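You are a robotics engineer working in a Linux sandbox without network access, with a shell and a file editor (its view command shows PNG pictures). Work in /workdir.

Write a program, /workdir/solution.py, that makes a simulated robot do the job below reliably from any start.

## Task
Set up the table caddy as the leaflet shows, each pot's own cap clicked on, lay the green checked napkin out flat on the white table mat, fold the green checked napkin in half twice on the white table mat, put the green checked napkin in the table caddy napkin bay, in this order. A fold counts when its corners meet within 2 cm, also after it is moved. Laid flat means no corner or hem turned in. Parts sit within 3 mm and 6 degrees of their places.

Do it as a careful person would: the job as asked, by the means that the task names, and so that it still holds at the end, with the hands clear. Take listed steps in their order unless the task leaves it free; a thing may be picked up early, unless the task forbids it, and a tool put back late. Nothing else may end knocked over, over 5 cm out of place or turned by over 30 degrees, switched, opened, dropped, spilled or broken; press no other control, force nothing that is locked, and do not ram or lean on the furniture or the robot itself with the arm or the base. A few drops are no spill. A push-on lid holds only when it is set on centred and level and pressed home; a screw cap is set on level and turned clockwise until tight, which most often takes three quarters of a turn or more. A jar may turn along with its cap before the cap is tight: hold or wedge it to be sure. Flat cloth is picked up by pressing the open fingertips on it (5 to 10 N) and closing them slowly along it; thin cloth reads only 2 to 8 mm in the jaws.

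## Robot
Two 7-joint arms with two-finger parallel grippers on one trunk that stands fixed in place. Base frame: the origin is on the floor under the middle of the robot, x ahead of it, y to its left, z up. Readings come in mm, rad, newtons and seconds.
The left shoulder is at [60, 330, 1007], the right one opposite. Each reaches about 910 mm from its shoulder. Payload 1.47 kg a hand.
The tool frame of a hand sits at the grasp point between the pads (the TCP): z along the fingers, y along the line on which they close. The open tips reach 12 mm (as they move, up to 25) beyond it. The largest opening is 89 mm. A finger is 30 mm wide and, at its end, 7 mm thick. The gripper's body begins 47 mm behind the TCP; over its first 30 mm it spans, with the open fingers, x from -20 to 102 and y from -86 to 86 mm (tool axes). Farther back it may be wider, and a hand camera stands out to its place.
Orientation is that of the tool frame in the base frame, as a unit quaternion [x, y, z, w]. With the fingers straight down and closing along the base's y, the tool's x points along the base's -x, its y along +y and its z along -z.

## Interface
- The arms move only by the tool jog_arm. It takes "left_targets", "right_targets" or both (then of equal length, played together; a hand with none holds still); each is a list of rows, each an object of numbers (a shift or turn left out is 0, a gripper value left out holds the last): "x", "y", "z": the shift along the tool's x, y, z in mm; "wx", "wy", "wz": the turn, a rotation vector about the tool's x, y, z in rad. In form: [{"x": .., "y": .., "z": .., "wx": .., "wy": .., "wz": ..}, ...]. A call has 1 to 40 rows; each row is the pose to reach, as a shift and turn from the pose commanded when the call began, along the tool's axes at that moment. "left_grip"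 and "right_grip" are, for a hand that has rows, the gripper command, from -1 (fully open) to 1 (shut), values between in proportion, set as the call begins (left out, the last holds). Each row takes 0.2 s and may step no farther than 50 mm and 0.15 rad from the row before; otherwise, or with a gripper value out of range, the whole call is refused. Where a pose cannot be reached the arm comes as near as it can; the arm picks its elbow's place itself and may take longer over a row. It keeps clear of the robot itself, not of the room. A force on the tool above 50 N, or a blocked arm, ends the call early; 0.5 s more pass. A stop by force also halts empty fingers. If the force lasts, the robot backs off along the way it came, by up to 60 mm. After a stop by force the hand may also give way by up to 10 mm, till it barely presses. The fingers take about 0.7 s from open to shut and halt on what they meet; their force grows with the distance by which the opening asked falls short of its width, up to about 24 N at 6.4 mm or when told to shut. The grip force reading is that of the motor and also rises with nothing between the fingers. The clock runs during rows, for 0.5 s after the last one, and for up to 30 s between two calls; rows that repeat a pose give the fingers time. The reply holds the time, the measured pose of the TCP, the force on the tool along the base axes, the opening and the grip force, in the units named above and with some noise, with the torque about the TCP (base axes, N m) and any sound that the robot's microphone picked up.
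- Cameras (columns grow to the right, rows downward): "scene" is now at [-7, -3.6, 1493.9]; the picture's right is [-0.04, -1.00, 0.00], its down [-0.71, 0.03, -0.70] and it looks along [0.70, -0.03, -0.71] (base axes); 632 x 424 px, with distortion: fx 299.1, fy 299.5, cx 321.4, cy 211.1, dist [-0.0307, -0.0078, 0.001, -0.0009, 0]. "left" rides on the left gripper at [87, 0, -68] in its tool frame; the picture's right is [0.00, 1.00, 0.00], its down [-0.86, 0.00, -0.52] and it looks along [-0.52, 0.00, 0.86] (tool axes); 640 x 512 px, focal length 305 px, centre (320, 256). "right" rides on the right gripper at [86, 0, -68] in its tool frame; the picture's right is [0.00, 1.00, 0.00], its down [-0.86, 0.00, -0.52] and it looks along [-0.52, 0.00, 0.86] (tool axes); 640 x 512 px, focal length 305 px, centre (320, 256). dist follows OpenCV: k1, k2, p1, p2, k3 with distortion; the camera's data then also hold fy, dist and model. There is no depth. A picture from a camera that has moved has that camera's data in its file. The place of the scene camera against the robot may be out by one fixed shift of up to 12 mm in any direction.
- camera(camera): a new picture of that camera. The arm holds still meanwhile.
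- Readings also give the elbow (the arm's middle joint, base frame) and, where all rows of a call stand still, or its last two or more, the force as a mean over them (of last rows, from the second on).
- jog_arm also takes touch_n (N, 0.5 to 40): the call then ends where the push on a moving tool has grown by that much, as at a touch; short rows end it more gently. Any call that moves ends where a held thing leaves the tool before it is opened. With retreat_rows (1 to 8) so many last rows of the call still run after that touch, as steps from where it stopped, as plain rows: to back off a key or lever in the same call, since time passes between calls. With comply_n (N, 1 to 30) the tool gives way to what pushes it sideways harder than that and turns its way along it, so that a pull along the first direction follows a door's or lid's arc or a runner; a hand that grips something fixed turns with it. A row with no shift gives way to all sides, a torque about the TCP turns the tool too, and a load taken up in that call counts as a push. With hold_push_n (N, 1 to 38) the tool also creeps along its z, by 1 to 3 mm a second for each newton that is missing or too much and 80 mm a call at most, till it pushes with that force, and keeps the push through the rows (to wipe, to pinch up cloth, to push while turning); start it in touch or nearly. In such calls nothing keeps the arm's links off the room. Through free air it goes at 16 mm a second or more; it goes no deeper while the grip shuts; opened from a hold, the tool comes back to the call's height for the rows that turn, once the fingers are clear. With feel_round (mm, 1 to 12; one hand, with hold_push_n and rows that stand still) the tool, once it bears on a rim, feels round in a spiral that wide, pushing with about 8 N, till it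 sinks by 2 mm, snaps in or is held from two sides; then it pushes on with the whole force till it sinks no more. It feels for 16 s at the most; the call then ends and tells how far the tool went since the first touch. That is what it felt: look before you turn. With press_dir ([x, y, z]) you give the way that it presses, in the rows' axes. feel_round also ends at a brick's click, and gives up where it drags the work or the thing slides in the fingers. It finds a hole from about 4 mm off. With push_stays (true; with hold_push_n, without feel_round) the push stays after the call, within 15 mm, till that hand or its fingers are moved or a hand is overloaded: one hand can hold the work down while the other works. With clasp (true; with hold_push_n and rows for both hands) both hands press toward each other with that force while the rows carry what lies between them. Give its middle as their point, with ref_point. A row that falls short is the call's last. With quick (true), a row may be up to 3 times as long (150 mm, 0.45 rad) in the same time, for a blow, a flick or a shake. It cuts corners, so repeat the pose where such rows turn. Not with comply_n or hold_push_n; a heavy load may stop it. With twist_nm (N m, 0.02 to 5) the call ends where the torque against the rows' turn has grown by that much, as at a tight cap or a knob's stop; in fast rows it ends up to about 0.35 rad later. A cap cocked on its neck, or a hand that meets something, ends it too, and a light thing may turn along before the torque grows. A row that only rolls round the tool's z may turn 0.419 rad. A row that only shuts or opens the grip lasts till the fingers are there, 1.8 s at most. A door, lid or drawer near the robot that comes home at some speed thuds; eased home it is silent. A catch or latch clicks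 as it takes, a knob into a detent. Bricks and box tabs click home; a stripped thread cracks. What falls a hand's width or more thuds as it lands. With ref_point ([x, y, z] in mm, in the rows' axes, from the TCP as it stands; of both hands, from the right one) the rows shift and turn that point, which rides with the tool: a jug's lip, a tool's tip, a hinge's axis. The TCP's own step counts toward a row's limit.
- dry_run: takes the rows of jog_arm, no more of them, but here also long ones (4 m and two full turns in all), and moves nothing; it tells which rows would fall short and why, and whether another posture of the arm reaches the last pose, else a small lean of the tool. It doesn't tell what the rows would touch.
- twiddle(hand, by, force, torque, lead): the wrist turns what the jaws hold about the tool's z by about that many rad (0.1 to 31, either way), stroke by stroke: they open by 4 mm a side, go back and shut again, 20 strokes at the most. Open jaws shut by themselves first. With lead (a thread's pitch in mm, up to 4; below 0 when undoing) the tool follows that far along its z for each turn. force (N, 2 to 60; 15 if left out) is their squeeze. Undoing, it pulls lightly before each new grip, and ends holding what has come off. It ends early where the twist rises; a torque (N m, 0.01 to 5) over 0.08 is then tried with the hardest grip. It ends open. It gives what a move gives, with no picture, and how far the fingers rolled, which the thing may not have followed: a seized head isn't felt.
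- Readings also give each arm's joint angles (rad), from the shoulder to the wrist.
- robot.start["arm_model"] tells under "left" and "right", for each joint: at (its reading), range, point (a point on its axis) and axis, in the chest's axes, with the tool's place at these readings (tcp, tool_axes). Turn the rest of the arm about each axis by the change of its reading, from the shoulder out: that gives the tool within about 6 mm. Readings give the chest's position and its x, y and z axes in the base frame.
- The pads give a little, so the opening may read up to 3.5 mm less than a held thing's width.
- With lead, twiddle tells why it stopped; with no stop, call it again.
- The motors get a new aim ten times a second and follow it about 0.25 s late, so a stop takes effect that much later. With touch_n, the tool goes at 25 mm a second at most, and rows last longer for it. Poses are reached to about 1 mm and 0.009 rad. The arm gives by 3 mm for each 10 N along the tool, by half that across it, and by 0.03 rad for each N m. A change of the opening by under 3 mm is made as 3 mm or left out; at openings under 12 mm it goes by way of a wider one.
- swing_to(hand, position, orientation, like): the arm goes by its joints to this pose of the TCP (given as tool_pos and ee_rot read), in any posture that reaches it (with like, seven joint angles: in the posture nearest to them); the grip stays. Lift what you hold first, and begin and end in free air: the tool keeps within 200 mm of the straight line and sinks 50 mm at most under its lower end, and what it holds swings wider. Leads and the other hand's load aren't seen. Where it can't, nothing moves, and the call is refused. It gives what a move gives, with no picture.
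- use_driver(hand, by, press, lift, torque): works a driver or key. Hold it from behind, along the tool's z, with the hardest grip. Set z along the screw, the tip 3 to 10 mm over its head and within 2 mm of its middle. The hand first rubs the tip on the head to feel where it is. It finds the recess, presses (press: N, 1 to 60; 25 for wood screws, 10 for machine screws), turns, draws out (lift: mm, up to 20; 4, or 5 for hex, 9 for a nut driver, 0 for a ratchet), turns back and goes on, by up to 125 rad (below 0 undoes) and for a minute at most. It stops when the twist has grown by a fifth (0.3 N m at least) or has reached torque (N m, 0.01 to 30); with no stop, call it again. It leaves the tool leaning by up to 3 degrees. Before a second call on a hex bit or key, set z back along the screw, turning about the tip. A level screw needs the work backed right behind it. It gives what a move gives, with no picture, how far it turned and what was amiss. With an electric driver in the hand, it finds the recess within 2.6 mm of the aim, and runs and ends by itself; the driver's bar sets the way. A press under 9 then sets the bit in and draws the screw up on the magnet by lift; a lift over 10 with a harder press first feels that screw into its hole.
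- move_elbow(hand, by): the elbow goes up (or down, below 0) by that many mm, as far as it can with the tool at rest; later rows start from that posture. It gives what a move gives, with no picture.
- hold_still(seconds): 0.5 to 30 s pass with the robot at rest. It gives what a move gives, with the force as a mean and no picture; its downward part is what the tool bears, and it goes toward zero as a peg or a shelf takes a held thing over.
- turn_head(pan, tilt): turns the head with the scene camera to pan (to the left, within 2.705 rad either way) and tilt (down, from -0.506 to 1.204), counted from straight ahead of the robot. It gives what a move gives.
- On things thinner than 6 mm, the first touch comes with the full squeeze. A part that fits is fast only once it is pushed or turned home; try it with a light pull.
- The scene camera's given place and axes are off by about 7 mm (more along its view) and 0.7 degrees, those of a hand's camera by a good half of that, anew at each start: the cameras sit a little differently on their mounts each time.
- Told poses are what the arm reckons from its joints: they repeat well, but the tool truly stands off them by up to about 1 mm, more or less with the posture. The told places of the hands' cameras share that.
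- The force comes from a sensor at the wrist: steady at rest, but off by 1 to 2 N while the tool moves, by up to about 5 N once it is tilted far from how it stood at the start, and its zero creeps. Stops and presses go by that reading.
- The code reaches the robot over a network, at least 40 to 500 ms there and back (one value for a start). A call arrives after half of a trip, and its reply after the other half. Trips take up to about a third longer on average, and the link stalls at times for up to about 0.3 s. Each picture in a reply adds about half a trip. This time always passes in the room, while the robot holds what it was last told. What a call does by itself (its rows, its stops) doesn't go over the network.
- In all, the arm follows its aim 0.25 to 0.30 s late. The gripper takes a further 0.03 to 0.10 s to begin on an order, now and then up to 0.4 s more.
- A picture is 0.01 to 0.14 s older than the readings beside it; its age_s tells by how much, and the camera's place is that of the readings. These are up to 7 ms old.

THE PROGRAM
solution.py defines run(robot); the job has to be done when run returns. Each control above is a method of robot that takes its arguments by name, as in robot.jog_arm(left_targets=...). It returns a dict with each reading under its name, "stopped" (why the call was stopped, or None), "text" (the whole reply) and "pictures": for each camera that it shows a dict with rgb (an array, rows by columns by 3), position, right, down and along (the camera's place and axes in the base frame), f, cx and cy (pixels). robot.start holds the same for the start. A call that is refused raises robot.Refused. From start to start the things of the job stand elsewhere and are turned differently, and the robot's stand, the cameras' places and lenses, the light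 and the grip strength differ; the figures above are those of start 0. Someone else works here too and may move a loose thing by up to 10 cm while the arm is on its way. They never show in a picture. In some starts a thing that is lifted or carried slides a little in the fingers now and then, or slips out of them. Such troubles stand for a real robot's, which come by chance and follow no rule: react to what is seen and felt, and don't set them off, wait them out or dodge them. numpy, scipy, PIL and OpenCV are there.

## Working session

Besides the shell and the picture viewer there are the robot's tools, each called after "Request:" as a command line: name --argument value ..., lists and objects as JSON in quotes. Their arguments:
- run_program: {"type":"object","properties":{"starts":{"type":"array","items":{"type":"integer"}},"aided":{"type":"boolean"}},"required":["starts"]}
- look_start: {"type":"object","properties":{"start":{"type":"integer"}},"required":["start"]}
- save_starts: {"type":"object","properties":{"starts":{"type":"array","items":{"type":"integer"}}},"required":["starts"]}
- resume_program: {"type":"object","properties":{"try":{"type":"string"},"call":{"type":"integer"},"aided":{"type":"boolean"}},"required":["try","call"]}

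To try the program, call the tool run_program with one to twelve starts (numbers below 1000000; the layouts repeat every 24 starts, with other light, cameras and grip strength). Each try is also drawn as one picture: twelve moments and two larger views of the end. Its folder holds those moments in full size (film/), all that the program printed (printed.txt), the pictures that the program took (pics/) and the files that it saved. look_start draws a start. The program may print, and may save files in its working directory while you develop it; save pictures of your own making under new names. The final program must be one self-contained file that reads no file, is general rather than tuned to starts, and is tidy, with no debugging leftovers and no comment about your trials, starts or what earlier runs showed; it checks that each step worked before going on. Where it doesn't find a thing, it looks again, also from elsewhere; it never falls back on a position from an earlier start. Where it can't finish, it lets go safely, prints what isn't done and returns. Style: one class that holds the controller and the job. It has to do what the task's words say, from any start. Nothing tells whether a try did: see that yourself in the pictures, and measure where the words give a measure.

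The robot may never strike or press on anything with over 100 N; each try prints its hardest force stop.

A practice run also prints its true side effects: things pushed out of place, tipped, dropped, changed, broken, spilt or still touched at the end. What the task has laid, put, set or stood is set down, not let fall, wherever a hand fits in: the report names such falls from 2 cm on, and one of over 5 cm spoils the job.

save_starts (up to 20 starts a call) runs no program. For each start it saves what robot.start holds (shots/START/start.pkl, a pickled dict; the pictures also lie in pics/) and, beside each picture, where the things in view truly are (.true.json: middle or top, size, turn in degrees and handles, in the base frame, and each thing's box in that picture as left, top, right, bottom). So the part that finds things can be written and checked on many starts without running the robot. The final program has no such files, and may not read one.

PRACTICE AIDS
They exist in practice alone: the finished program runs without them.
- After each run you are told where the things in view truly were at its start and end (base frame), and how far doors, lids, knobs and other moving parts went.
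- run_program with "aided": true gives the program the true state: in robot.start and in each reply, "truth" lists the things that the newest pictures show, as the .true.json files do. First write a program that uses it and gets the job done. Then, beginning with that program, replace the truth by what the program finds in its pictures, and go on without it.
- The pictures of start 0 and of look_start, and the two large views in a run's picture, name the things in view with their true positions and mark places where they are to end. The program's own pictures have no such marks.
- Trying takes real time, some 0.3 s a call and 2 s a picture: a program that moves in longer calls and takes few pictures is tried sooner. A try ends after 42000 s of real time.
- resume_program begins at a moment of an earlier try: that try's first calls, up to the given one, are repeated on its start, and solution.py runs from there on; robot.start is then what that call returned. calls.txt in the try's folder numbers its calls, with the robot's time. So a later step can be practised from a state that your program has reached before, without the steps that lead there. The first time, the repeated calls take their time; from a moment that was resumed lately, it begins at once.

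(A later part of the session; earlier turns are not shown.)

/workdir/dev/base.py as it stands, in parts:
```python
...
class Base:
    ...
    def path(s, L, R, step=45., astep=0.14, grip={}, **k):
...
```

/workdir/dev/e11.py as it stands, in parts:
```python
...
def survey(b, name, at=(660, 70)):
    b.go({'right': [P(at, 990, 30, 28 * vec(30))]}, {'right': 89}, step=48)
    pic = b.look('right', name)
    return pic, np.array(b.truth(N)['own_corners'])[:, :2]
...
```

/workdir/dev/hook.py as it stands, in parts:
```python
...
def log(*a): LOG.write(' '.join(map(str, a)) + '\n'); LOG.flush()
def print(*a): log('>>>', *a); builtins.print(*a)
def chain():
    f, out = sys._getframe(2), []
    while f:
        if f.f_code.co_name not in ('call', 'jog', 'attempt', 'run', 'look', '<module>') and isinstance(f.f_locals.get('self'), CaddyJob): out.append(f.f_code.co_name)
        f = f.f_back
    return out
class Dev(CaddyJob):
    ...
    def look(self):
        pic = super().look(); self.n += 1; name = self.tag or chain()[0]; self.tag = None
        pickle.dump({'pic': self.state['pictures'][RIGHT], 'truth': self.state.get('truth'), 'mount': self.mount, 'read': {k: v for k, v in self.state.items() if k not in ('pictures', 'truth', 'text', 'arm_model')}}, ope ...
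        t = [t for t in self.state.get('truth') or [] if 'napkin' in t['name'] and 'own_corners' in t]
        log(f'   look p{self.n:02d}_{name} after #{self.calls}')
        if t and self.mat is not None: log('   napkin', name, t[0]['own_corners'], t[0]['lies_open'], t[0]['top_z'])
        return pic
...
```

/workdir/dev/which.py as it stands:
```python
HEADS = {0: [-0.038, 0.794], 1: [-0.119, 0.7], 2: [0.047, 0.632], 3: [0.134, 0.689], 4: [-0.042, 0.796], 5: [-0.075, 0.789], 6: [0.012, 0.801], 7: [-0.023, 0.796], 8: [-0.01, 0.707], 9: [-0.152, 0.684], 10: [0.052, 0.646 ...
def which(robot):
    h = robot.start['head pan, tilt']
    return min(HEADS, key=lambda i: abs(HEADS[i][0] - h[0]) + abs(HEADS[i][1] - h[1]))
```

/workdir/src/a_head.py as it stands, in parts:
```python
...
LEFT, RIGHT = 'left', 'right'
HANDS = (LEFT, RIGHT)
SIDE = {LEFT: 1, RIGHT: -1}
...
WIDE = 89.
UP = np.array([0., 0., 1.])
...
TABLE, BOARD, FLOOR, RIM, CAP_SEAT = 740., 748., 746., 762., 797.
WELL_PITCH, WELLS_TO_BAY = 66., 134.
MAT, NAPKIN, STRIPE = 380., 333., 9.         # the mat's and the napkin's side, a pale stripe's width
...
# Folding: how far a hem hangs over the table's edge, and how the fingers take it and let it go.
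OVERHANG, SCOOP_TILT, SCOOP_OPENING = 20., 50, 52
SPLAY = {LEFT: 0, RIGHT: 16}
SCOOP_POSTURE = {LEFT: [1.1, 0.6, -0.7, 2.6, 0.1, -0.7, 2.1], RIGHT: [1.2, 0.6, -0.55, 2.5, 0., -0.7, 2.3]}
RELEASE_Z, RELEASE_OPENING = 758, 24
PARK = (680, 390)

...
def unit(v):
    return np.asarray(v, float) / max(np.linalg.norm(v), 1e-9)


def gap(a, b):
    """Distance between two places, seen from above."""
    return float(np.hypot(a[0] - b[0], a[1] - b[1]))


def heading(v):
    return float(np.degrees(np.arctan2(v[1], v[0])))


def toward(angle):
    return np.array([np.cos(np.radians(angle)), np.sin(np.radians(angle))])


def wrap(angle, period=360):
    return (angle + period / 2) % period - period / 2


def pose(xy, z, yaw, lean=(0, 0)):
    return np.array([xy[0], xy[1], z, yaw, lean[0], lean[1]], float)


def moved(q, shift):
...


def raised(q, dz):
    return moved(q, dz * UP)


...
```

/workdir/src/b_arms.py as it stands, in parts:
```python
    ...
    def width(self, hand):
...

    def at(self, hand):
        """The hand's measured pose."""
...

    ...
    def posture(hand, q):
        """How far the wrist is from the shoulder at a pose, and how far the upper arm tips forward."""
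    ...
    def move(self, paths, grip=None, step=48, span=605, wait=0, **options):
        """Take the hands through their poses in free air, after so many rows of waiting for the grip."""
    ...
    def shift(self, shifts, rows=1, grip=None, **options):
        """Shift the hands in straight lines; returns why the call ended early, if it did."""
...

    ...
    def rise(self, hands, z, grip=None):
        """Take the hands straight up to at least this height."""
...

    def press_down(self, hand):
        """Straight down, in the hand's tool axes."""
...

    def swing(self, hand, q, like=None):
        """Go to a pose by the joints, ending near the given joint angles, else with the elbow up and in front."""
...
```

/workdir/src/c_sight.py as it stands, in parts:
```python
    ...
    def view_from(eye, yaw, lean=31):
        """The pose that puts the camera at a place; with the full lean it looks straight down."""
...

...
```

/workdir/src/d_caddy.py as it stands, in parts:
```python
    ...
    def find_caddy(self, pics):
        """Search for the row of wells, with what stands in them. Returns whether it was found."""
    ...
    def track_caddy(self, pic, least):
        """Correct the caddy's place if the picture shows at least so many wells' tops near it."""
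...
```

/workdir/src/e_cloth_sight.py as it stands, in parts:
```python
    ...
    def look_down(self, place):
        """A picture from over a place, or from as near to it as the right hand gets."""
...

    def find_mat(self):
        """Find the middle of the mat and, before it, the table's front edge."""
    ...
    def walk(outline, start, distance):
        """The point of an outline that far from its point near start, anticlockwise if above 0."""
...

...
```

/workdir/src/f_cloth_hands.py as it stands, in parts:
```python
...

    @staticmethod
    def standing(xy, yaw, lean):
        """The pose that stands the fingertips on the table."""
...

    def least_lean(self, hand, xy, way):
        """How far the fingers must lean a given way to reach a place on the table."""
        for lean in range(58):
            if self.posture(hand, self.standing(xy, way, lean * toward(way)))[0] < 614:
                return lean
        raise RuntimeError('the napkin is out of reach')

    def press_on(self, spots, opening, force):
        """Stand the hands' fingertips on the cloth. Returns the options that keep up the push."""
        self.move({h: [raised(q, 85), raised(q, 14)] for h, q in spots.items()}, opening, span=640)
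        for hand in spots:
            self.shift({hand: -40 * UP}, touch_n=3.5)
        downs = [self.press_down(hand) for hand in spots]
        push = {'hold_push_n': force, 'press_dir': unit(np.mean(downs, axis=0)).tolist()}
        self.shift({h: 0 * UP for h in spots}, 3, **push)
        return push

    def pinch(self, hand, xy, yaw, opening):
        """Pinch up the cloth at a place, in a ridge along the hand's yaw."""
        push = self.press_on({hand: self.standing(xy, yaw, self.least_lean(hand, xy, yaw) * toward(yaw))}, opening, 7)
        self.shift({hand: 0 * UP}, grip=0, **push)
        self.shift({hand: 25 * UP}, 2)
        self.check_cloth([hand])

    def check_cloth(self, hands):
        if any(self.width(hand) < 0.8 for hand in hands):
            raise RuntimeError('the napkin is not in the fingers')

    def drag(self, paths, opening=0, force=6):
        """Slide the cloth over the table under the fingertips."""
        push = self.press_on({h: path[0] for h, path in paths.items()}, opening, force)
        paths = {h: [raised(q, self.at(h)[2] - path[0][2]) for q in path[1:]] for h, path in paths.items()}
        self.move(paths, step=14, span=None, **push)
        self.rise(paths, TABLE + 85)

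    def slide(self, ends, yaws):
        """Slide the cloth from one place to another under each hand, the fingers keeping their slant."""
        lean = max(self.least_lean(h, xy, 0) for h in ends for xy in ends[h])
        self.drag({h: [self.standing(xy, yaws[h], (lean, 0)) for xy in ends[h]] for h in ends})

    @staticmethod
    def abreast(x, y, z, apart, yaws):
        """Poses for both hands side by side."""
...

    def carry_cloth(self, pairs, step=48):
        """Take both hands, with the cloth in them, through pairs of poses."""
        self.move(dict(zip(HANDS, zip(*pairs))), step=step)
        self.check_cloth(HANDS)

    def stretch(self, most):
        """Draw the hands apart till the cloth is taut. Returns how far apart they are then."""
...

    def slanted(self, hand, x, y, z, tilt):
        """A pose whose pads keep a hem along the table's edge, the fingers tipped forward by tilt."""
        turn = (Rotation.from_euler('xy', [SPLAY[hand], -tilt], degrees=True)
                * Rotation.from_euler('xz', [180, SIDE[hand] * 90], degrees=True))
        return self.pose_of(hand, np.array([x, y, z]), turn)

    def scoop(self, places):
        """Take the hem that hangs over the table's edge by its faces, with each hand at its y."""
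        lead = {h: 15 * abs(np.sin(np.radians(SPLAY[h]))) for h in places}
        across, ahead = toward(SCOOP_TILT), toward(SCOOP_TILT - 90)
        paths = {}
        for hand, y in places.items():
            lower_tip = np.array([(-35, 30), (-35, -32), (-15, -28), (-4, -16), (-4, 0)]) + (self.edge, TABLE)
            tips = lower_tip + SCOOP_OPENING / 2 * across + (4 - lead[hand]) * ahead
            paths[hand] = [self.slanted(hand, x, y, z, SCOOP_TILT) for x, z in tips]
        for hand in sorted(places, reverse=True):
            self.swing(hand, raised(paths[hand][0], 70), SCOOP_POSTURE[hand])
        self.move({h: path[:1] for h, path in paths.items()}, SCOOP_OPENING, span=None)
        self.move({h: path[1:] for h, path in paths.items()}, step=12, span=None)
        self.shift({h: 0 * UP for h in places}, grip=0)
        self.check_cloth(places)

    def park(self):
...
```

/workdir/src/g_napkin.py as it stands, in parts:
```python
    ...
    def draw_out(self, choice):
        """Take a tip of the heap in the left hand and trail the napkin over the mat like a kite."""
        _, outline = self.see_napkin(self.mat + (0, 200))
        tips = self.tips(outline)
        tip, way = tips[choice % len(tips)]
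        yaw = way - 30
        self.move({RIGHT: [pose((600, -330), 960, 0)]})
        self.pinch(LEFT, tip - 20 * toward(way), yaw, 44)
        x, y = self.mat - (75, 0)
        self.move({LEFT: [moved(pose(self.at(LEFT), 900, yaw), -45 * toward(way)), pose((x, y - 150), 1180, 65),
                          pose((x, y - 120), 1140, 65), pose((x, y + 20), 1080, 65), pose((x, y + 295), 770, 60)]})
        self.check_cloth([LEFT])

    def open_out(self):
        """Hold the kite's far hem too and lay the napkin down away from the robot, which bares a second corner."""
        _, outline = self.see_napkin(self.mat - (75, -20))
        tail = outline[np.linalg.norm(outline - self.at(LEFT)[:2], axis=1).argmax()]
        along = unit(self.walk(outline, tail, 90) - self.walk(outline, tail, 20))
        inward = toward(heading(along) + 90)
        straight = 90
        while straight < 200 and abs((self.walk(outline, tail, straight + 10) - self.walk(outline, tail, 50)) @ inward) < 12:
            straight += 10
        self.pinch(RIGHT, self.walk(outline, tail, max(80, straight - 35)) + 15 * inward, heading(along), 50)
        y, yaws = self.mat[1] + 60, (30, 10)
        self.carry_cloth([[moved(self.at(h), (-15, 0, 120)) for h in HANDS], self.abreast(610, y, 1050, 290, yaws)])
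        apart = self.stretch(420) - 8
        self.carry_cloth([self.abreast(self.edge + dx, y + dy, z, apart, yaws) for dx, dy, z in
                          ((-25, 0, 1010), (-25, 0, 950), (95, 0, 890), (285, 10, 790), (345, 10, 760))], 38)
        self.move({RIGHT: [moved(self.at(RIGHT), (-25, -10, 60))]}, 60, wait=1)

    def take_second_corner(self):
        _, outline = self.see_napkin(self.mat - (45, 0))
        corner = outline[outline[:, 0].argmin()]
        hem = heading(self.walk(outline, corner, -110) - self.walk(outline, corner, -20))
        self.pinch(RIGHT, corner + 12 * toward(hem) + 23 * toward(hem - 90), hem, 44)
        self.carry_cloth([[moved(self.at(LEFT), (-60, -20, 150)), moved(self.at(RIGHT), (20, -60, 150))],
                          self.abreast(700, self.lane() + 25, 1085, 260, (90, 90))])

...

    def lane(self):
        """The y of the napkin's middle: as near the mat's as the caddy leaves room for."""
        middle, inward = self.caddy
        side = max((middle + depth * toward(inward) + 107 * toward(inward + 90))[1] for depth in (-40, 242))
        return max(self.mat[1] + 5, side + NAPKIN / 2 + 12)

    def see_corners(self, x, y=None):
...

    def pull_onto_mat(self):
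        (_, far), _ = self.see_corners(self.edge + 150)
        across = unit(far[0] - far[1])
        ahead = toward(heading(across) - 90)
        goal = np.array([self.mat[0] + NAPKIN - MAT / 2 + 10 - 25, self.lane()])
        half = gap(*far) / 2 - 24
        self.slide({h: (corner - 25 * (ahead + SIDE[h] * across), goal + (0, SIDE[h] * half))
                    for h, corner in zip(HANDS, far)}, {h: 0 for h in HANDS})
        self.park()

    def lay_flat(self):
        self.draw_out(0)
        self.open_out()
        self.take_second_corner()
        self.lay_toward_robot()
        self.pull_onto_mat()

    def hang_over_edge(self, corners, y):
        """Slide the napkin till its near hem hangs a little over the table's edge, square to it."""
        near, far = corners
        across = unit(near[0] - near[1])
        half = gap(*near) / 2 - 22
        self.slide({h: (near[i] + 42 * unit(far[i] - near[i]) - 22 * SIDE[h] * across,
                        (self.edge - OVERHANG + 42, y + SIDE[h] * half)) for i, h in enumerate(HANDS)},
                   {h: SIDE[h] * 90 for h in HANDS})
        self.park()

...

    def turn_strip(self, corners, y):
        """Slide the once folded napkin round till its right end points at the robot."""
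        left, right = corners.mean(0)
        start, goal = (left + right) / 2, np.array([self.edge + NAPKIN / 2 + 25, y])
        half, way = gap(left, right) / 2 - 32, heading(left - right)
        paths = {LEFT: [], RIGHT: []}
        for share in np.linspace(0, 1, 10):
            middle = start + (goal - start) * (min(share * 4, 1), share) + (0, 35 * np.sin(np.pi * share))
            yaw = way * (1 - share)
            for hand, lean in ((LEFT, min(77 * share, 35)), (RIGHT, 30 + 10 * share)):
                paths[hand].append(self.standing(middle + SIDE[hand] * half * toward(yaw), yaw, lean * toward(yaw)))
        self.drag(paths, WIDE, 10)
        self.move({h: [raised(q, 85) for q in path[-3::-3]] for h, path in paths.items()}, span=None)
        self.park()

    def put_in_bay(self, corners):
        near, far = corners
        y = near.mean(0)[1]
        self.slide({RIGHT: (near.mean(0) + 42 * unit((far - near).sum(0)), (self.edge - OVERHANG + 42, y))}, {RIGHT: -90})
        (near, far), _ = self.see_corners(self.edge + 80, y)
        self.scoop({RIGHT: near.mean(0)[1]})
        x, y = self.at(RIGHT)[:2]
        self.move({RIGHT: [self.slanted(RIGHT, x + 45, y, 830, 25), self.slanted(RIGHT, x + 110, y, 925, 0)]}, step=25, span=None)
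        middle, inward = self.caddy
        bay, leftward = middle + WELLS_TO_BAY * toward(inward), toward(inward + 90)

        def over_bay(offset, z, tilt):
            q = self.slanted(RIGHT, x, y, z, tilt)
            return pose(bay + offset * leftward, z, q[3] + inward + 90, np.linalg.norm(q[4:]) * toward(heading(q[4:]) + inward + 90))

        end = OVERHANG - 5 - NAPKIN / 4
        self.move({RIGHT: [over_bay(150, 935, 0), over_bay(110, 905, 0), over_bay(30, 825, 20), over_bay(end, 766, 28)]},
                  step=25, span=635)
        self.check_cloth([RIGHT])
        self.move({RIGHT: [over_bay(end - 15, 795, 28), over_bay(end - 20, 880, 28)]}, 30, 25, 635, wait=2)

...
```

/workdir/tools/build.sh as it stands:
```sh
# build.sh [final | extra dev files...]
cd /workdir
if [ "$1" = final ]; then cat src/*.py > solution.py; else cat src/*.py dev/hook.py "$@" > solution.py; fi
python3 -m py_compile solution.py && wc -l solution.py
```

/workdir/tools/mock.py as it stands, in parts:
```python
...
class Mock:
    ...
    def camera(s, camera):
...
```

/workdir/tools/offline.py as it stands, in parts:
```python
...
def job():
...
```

```bash
cd /workdir && python3 - <<'EOF'
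p='src/f_cloth_hands.py'; s=open(p).read()
a=s.index("    def least_lean"); b=s.index("    @staticmethod\n    def abreast")
s=s[:a]+'''    def least_lean(self, hand, xy, way):
        """How far the fingers must lean along a given way to reach a place on the table."""
        for lean in sorted(range(-45, 58), key=abs):
            if self.posture(hand, self.standing(xy, way, lean * toward(way)))[0] < 614:
                return lean
        raise RuntimeError('the napkin is out of reach')

    def hover(self, spots, opening):
        self.move({h: [raised(q, 85), raised(q, 14)] for h, q in spots.items()}, opening, span=640)

    def press_on(self, hands, force):
        """Stand the hands' fingertips on the cloth under them. Returns the options that keep up the push."""
        for hand in hands:
            self.shift({hand: -40 * UP}, touch_n=3.5)
        push = {'hold_push_n': force, 'press_dir': unit(np.mean([self.press_down(h) for h in hands], axis=0)).tolist()}
        self.shift({h: 0 * UP for h in hands}, 3, **push)
        return push

    def pinch(self, spots, opening=44):
        """Pinch up the cloth at each hand's (place, yaw), in a ridge along that yaw."""
        self.hover({h: self.standing(xy, yaw, self.least_lean(h, xy, yaw) * toward(yaw))
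                    for h, (xy, yaw) in spots.items()}, opening)
        for hand in spots:
            self.shift({hand: 0 * UP}, grip=0, **self.press_on([hand], 7))
        self.shift({h: 25 * UP for h in spots}, 2, 0)
        self.check_cloth(spots)

    def check_cloth(self, hands):
        if any(self.width(hand) < 0.8 for hand in hands):
            raise RuntimeError('the napkin is not in the fingers')

    def drag(self, paths):
        """Slide the cloth over the table under the shut fingertips."""
        self.hover({h: path[0] for h, path in paths.items()}, 0)
        push = self.press_on(paths, 6)
        paths = {h: [raised(q, self.at(h)[2] - path[0][2]) for q in path[1:]] for h, path in paths.items()}
        self.move(paths, step=14, span=None, **push)
        self.rise(paths, TABLE + 85)

    def slide(self, ends, way, yaws):
        """Slide the cloth from one place to another under each hand, the fingers leaning a given way."""
        lean = max(self.least_lean(h, xy, way) for h in ends for xy in ends[h]) * toward(way)
        self.drag({h: [self.standing(xy, yaws[h], lean) for xy in ends[h]] for h in ends})

'''+s[b:]
s=s.replace('''    def slanted(self, hand, x, y, z, tilt):
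        """A pose whose pads keep a hem along the table's edge, the fingers tipped forward by tilt."""
        turn = (Rotation.from_euler('xy', [SPLAY[hand], -tilt], degrees=True)''','''    def slanted(self, hand, x, y, z, tilt, splay):
        """A pose whose pads keep a hem along the table's edge, the fingers tipped forward and splayed to the left."""
        turn = (Rotation.from_euler('xy', [splay, -tilt], degrees=True)''')
a=s.index("    def scoop"); b=s.index("        for hand in sorted(places")
s=s[:a]+'''    def scoop(self, places):
        """Take the hem that hangs over the table's edge by its faces, with each hand at its (y, splay)."""
        lower_tip = np.array([(-35, 30), (-35, -32), (-15, -28), (-5, -16), (-4, 4)]) + (self.edge, TABLE)
        paths = {}
        for hand, (y, splay) in places.items():
            tips = lower_tip + SCOOP_OPENING / 2 * toward(SCOOP_TILT) + (4 - splay / 4) * toward(SCOOP_TILT - 90)
            paths[hand] = [self.slanted(hand, x, y, z, SCOOP_TILT, splay) for x, z in tips]
'''+s[b:]
open(p,'w').write(s)

p='src/g_napkin.py'; s=open(p).read()
s=s.replace("self.pinch(LEFT, tip - 20 * toward(way), yaw, 44)","self.pinch({LEFT: (tip - 20 * toward(way), yaw)})")
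s=s.replace("self.pinch(RIGHT, self.walk(outline, tail, max(80, straight - 35)) + 15 * inward, heading(along), 50)","self.pinch({RIGHT: (self.walk(outline, tail, max(80, straight - 35)) + 15 * inward, heading(along))}, 50)")
a=s.index("        self.pinch(RIGHT, corner + 12"); b=s.index("    def lane")
s=s[:a]+'''        self.pinch({RIGHT: (corner + 12 * toward(hem) + 23 * toward(hem - 90), hem)})
        self.carry_cloth([[moved(self.at(LEFT), (-60, -20, 150)), moved(self.at(RIGHT), (20, -60, 150))],
                          self.abreast(700, self.lane() + 25, 1085, 260, (90, 90))])

    def take_near_corners(self, corners):
        """Lift a napkin that lies open, but not flat, by its near corners."""
        near, far = corners
        across = unit(near[0] - near[1])
        self.pinch({h: (near[i] + 30 * unit(far[i] - near[i]) - 20 * SIDE[h] * across, heading(across))
                    for i, h in enumerate(HANDS)})
        self.carry_cloth([[moved(self.at(h), (40, 0, 150)) for h in HANDS],
                          self.abreast(700, self.lane() + 25, 1085, 260, (90, 90))])

    def lay_toward_robot(self):
        """Lay the napkin down from two held corners and let these hang off the table's edge, where they straighten."""
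        apart = self.stretch(350) - 5

        def poses(*way):
            return [self.abreast(self.edge + dx, self.lane() + 25, z, apart, (90, 90)) for dx, z in way]

        self.carry_cloth(poses(*LAY[0]), LAY[1])
        self.carry_cloth(poses(*LAY[2]), LAY[3])
        self.move(dict(zip(HANDS, zip(*poses((-38, 765), (-33, 830), (92, 900))))), 36, 30, wait=1)
        self.park()

'''+s[b:]
s=s.replace('''                    for h, corner in zip(HANDS, far)}, {h: 0 for h in HANDS})''','''                    for h, corner in zip(HANDS, far)}, 8, {h: 8 for h in HANDS})''')
a=s.index("    def hang_over_edge"); b=s.index("    def turn_strip")
s=s[:a]+'''    def fold_once(self, corners):
        """Lift the napkin by the middles of its sides, so that it hangs doubled, and lay it down so."""
        sides = corners.mean(0)
        across = unit(sides[0] - sides[1])
        self.pinch({h: (side - 20 * SIDE[h] * across, heading(across)) for h, side in zip(HANDS, sides)})
        apart = gap(self.at(LEFT), self.at(RIGHT))

        def poses(*way):
            return [[moved(q, (0, 0, 0, 0, lean)) for q in self.abreast(self.mat[0] + dx, self.lane() + 10, z, apart, (90, 90))]
                    for dx, z, lean in way]

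        self.carry_cloth([[raised(self.at(h), 150) for h in HANDS]]
                         + poses((65, 915, 0), (55, 880, 0), (-55, 790, 30), (-145, 750, 30)), 28, 625)
        self.move(dict(zip(HANDS, zip(*poses((-180, 775, 30), (-185, 830, 30), (-115, 900, 0))))), 30, 25, wait=1)
        self.park()

    def hang_over_edge(self, corners, y):
        """Slide the napkin till its near hem hangs a little over the table's edge, square to it."""
        near, far = corners
        across = unit(near[0] - near[1])
        half = gap(*near) / 2 - 22
        self.slide({h: (near[i] + 42 * unit(far[i] - near[i]) - 22 * SIDE[h] * across,
                        (self.edge - OVERHANG + 42, y + SIDE[h] * half)) for i, h in enumerate(HANDS)},
                   0, {h: SIDE[h] * 90 for h in HANDS})
        self.park()

    def fold_again(self, corners):
        """Carry the strip's near corners, which hang over the table's edge, onto the far ones."""
        near, far = corners
        self.scoop({h: (near[i][1] - 17 * SIDE[h], SPLAY[h]) for i, h in enumerate(HANDS)})
        ends = {h: np.array([far[i][0] - TAB_FALL, self.at(h)[1] + far[1][1] - near[1][1]]) for i, h in enumerate(HANDS)}
        tilt = next((t for t in range(10, SCOOP_TILT) if all(
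            self.posture(h, self.slanted(h, x + 12, y, RELEASE_Z, t, SPLAY[h]))[0] < 622 for h, (x, y) in ends.items())), SCOOP_TILT)
        paths = {}
        for hand, end in ends.items():
            start = self.at(hand)
            paths[hand] = [self.slanted(hand, *(start[:2] + (end - start[:2]) * share), RELEASE_Z + height,
                                        SCOOP_TILT + (tilt - SCOOP_TILT) * min(share / 0.6, 1), SPLAY[hand])
                           for share, height in ((0.12, 40), (0.36, 110), (0.54, 112), (0.88, 36), (1, 0))]
        self.move(paths, step=22, span=None)
        self.check_cloth(HANDS)
        self.move({h: [moved(path[-1], shift) for shift in RELEASE] for h, path in paths.items()}, RELEASE_OPENING, 20, None, wait=2)
        self.park()

'''+s[b:]
s=s.replace("self.drag(paths, WIDE, 10)","self.drag(paths)")
a=s.index("    def put_in_bay")
s=s[:a]+'''    def over_bay(self, offset, z, tilt):
        """The right hand's pose that far left of the bay's middle, with the napkin's crease along the bay's side."""
        middle, inward = self.caddy
        place = middle + WELLS_TO_BAY * toward(inward) + offset * toward(inward + 90)
        q = self.slanted(RIGHT, *place, z, tilt, BAY_SPLAY)
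        return pose(place, z, wrap(q[3] + inward + 90), np.linalg.norm(q[4:]) * toward(heading(q[4:]) + inward + 90))

    def put_in_bay(self, corners):
        """Take the folded napkin by its crease and trail it over the caddy's side wall into the bay."""
        near, far = corners
        y = near.mean(0)[1]
        self.slide({RIGHT: (near.mean(0) + 42 * unit((far - near).sum(0)), (self.edge - OVERHANG + 42, y))}, 0, {RIGHT: -90})
        corners, _ = self.see_corners(self.edge + 80, y)
        self.scoop({RIGHT: (corners[..., 1].mean(), BAY_SPLAY)})
        x, y = self.at(RIGHT)[:2]
        self.move({RIGHT: [self.slanted(RIGHT, x + 45, y, 830, 25, BAY_SPLAY), self.slanted(RIGHT, x + 110, y, 925, 0, BAY_SPLAY),
                           self.over_bay(130, 985, 0)]}, step=25, span=635)
        pic = self.look()
        if not (self.track_caddy(pic, 2) or self.find_caddy([pic])):
            raise RuntimeError('the caddy was not found')
        self.move({RIGHT: [self.over_bay(*way) for way in BAY_WAY]}, step=25, span=635)
        self.check_cloth([RIGHT])
        self.move({RIGHT: [self.over_bay(-68, 795, 28), self.over_bay(-72, 880, 28)]}, 30, 25, 635, wait=2)
'''
a=s.index("    def lay_flat"); b=s.index("    def fold_once"); s=s[:a]+s[b:]
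open(p,'w').write(s)

p='src/f_cloth_hands.py'; s=open(p).read()
s=s.replace("def carry_cloth(self, pairs, step=48):","def carry_cloth(self, pairs, step=48, span=605):").replace("self.move(dict(zip(HANDS, zip(*pairs))), step=step)","self.move(dict(zip(HANDS, zip(*pairs))), step=step, span=span)")
open(p,'w').write(s)
p='src/a_head.py'; s=open(p).read()
s=s.replace("OVERHANG, SCOOP_TILT, SCOOP_OPENING = 20., 50, 52","OVERHANG, SCOOP_TILT, SCOOP_OPENING = 19., 50, 52")
s=s.replace("RELEASE_Z, RELEASE_OPENING = 758, 24\n","""RELEASE_Z, RELEASE_OPENING, TAB_FALL = 760, 24, 37
RELEASE = ((8, 0, 10), (12, 0, 45), (-30, 0, 110))
BAY_SPLAY = 5
BAY_WAY = ((280, 925, 0), (260, 900, 0), (170, 865, 10), (90, 815, 25), (20, 790, 28), (-56, 768, 28))
LAY = (((375, 1070), (372, 1052)), 35, ((255, 1000), (20, 775), (-10, 756)), 35)
""")
open(p,'w').write(s)
EOF
cat > dev/c2.py <<'EOF'
# napkin alone: lay variants (twice each), ridge fold, scoop fold, bay
def shot(job, name):
    r = job.robot.camera(camera='scene'); job.n += 1
    pickle.dump({'pic': r['pictures']['scene'], 'truth': r.get('truth')}, open(f'p{job.n:02d}_{name}.pkl', 'wb'))
    t = [t for t in r.get('truth') or [] if 'own_corners' in t]
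    if t: log('   napkin', name, t[0]['own_corners'], t[0]['lies_open'], t[0]['top_z'])
def main(job):
    k = which(job.robot) % 12; G = globals()
    lays = [((((355, 1085), (353, 1050))), 35, ((305, 990), (115, 790), (-8, 756)), 35),
            (((375, 1070), (372, 1052)), 25, ((255, 1000), (20, 775), (-10, 756)), 16),
            (((375, 1070), (372, 1052)), 25, ((255, 1000), (20, 775), (-10, 756)), 35),
            (((375, 1070), (372, 1015)), 25, ((270, 990), (20, 775), (-10, 756)), 35)]
    G['RELEASE_Z'], G['RELEASE_OPENING'] = ((760, 24), (759, 14))[k % 2]
    G['OVERHANG'] = (19., 22.)[k // 2 % 2]
    log('   VAR', k, 'lay', k % 4, (k + 1 + k // 4) % 4, OVERHANG, RELEASE_Z, RELEASE_OPENING)
    job.swing(LEFT, pose((680, 390), 900, 0)); job.swing(RIGHT, job.view_from((660, -340, 1060), -70))
    job.survey()
    job.find_mat(); log('   MAT', job.mat, job.edge, job.lane())
    sc = job.see_corners
    def see(tag, *a):
        job.tag = tag; r = sc(*a); log('   CORNERS', r[0].round().tolist(), r[1].round().tolist()); return r
    job.see_corners = lambda *a: see(job.tag or 'edge', *a)
    cc = job.check_cloth; seen = []
    def check(hands):
        who = chain()[:2]
        if who[0] in ('scoop', 'fold_again', 'put_in_bay'): shot(job, 'S' + who[0])
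        if who == ['carry_cloth', 'lay_toward_robot']:
            seen.append(1)
            if len(seen) % 2: shot(job, 'Shang')
        cc(hands)
    job.check_cloth = check
    job.draw_out(0); job.tag = 'kite'; job.open_out(); job.tag = 'mid'; job.take_second_corner()
    G['LAY'] = lays[k % 4]; job.lay_toward_robot(); job.tag = 'laid'; job.pull_onto_mat()
    job.take_near_corners(see('flat', job.mat[0])[0])
    G['LAY'] = lays[(k + 1 + k // 4) % 4]; job.lay_toward_robot(); job.tag = 'laid'; job.pull_onto_mat()
    job.fold_once(see('flat', job.mat[0])[0])
    y = job.lane() - 35
    job.turn_strip(see('fold1', job.mat[0] - 70)[0], y)
    job.hang_over_edge(see('turned', job.edge + 190, y)[0], y)
    job.fold_again(see('edge2', job.edge + 150, y)[0])
    job.put_in_bay(see('fold2', job.edge + 200, y)[0])
    job.tag = 'end'; job.look_down(job.caddy[0] + (100, 0))
EOF
bash tools/build.sh dev/which.py dev/c2.py; R=runs/023_start24; ls $R/*.pkl | xargs -n1 basename | tr '\n' ' '; Q=runs/018_start0; python3 tools/mock.py 0 $R/p0[1-7]* $R/p11* $R/p08* $R/p09* $R/p11* $R/p08* $R/p09* $Q/p05* $R/p14* $R/p15* $R/p11* $R/p11* $R/p18* $R/p22* $R/p11* $R/p03* $R/p11* $R/p25* > /tmp/o.txt; cut -c1-600 /tmp/o.txt;  D=$(grep -o '/tmp/tmp[^ ]*' /tmp/o.txt); grep -vE '^#|napkin|confirm|look' $D/log.txt | cut -c1-200 | tail -22; tail -12 $D/log.txt | cut -c1-150
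```

```text
1164 solution.py
p01_survey.pkl p02_survey.pkl p03_survey.pkl p04_look_down.pkl p05_look_down.pkl p06_kite.pkl p07_mid.pkl p08_laid.pkl p09_flat.pkl p10_edge.pkl p11_Sscoop.pkl p12_Sfold.pkl p13_fold1.pkl p14_turned.pkl p15_edge.pkl p16_Sscoop.pkl p17_Sfold.pkl p18_fold2.pkl p19_survey.pkl p20_survey.pkl p21_survey.pkl p22_edge.pkl p23_Sscoop.pkl p24_Sput_in_bay.pkl p25_end.pkl ok 120 calls 231.5 s /tmp/tmpic26q20g warn []
   VAR 0 lay 0 1 19.0 760 24
   caddy (array([ 585.5, -218.6]), -5.372909734108589) {'wpot': array([ 577.1, -415.9]), 'wcap': array([ 640.2, -494.3]), 'rpot': array([ 648.4, -422.1]), 'rcap': array([ 712.9, -502.3]), 'gpot': arra
   mount [-0.3  3.1  6.9 -0.8  1.4 -2.4]
   caddy (array([ 589.1, -218.2]), -5.735585941442409) {'wpot': array([ 578.2, -412.6]), 'wcap': array([ 639.3, -491.4]), 'rpot': array([ 648.1, -421.4]), 'rcap': array([ 709.4, -499.7]), 'gpot': arra
   MAT [736.  80.] 505.25 85.0
   CORNERS [[[502.0, 281.0], [497.0, -62.0]], [[773.0, 248.0], [767.0, -65.0]]] [[3.0, 7.0], [2.0, 7.0]]
   CORNERS [[[564.0, 262.0], [566.0, -72.0]], [[897.0, 255.0], [887.0, -80.0]]] [[4.0, 2.0], [2.0, 12.0]]
   CORNERS [[[502.0, 281.0], [497.0, -62.0]], [[773.0, 248.0], [767.0, -65.0]]] [[3.0, 7.0], [2.0, 7.0]]
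   CORNERS [[[564.0, 262.0], [566.0, -72.0]], [[897.0, 255.0], [887.0, -80.0]]] [[4.0, 2.0], [2.0, 12.0]]
   CORNERS [[[568.0, 263.0], [573.0, -66.0]], [[737.0, 261.0], [736.0, -70.0]]] [[3.0, 1.0], [4.0, 3.0]]
   CORNERS [[[523.0, 124.0], [534.0, -38.0]], [[863.0, 133.0], [873.0, -30.0]]] [[6.0, 1.0], [1.0, 10.0]]
   CORNERS [[[488.0, 131.0], [488.0, -33.0]], [[827.0, 125.0], [828.0, -40.0]]] [[1.0, 3.0], [1.0, 10.0]]
   CORNERS [[[692.0, 138.0], [687.0, -30.0]], [[861.0, 129.0], [874.0, -43.0]]] [[4.0, 3.0], [3.0, 19.0]]
   CORNERS [[[482.0, 136.0], [486.0, -32.0]], [[655.0, 129.0], [669.0, -43.0]]] [[3.0, 2.0], [4.0, 18.0]]
#131 t=217 move<scoop r[520,47,762,-88,50,6] w=52.0 Fz=0.0 e=-69
#132 t=218 shift<scoop r[520,47,762,-88,50,6] w=2.0 Fz=0.0 e=-69
   napkin Sscoop [[509.0, -77.0, 767.0], [807.0, -68.0, 741.0], [820.0, 247.0, 741.0], [503.0, 231.0, 773.0]] 0.96 773.0
#133 t=222 move<put_in_bay r[735,-102,985,-6,9,5] w=2.0 Fz=0.0 e=-224
   look p22_put_in_bay after #134
   napkin put_in_bay [[692.0, 364.0, 741.0], [604.0, 409.0, 741.0], [657.0, 300.0, 741.0], [834.0, 322.0, 741.0]] 0.25 806.0
#135 t=228 move<put_in_bay r[717,-288,768,-5,-2,28] w=2.0 Fz=0.0 e=-324
   napkin Sput_in_bay [[509.0, -77.0, 767.0], [807.0, -68.0, 741.0], [820.0, 247.0, 741.0], [503.0, 231.0, 773.0]] 0.96 773.0
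#136 t=230 move<put_in_bay r[715,-304,880,-5,-2,28] w=30.0 Fz=0.0 e=-335
#137 t=232 move<look_down r[671,-237,1007,45,12,20] w=89.0 Fz=0.0 e=-306
   look p24_end after #138
   napkin end [[814.0, -173.0, 747.0], [799.0, -194.0, 759.0], [820.0, -193.0, 747.0], [822.0, -185.0, 747.0]] 0.27 764.0
```

```bash
cd /workdir && python3 - <<'EOF'
import sys; sys.path.insert(0,'tools')
import offline as O, numpy as np
j=O.job()
for way in (8,14,20):
  for lane in (85,106,130,150):
    o=[]
    for h,s in (('left',1),('right',-1)):
        try: o.append(j.least_lean(h,(863,lane+s*142),way))
        except RuntimeError: o.append(None)
    print(way,lane,o,end=' | ')
  print()
EOF
```

```text
8 85 [31, 47] | 8 106 [30, 54] | 8 130 [29, None] | 8 150 [29, None] | 
14 85 [33, 46] | 14 106 [31, 52] | 14 130 [30, None] | 14 150 [30, None] | 
20 85 [35, 46] | 20 106 [33, 51] | 20 130 [32, None] | 20 150 [31, None] | 
```

```bash
cd /workdir && sed -i 's/far)}, 8, {h: 8 for h in HANDS})/far)}, 14, {h: 14 for h in HANDS})/' src/g_napkin.py && bash tools/build.sh dev/which.py dev/c2.py && R=runs/023_start24; Q=runs/018_start0; python3 tools/mock.py 7 $R/p0[1-7]* $R/p11* $R/p08* $R/p09* $R/p11* $R/p08* $R/p09* $Q/p05* $R/p14* $R/p15* $R/p11* $R/p11* $R/p18* $R/p22* $R/p11* $R/p03* $R/p11* $R/p25* | cut -c1-300
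```

```text
1164 solution.py
ok 120 calls 232.3 s /tmp/tmpmgmpdz41 warn []
```

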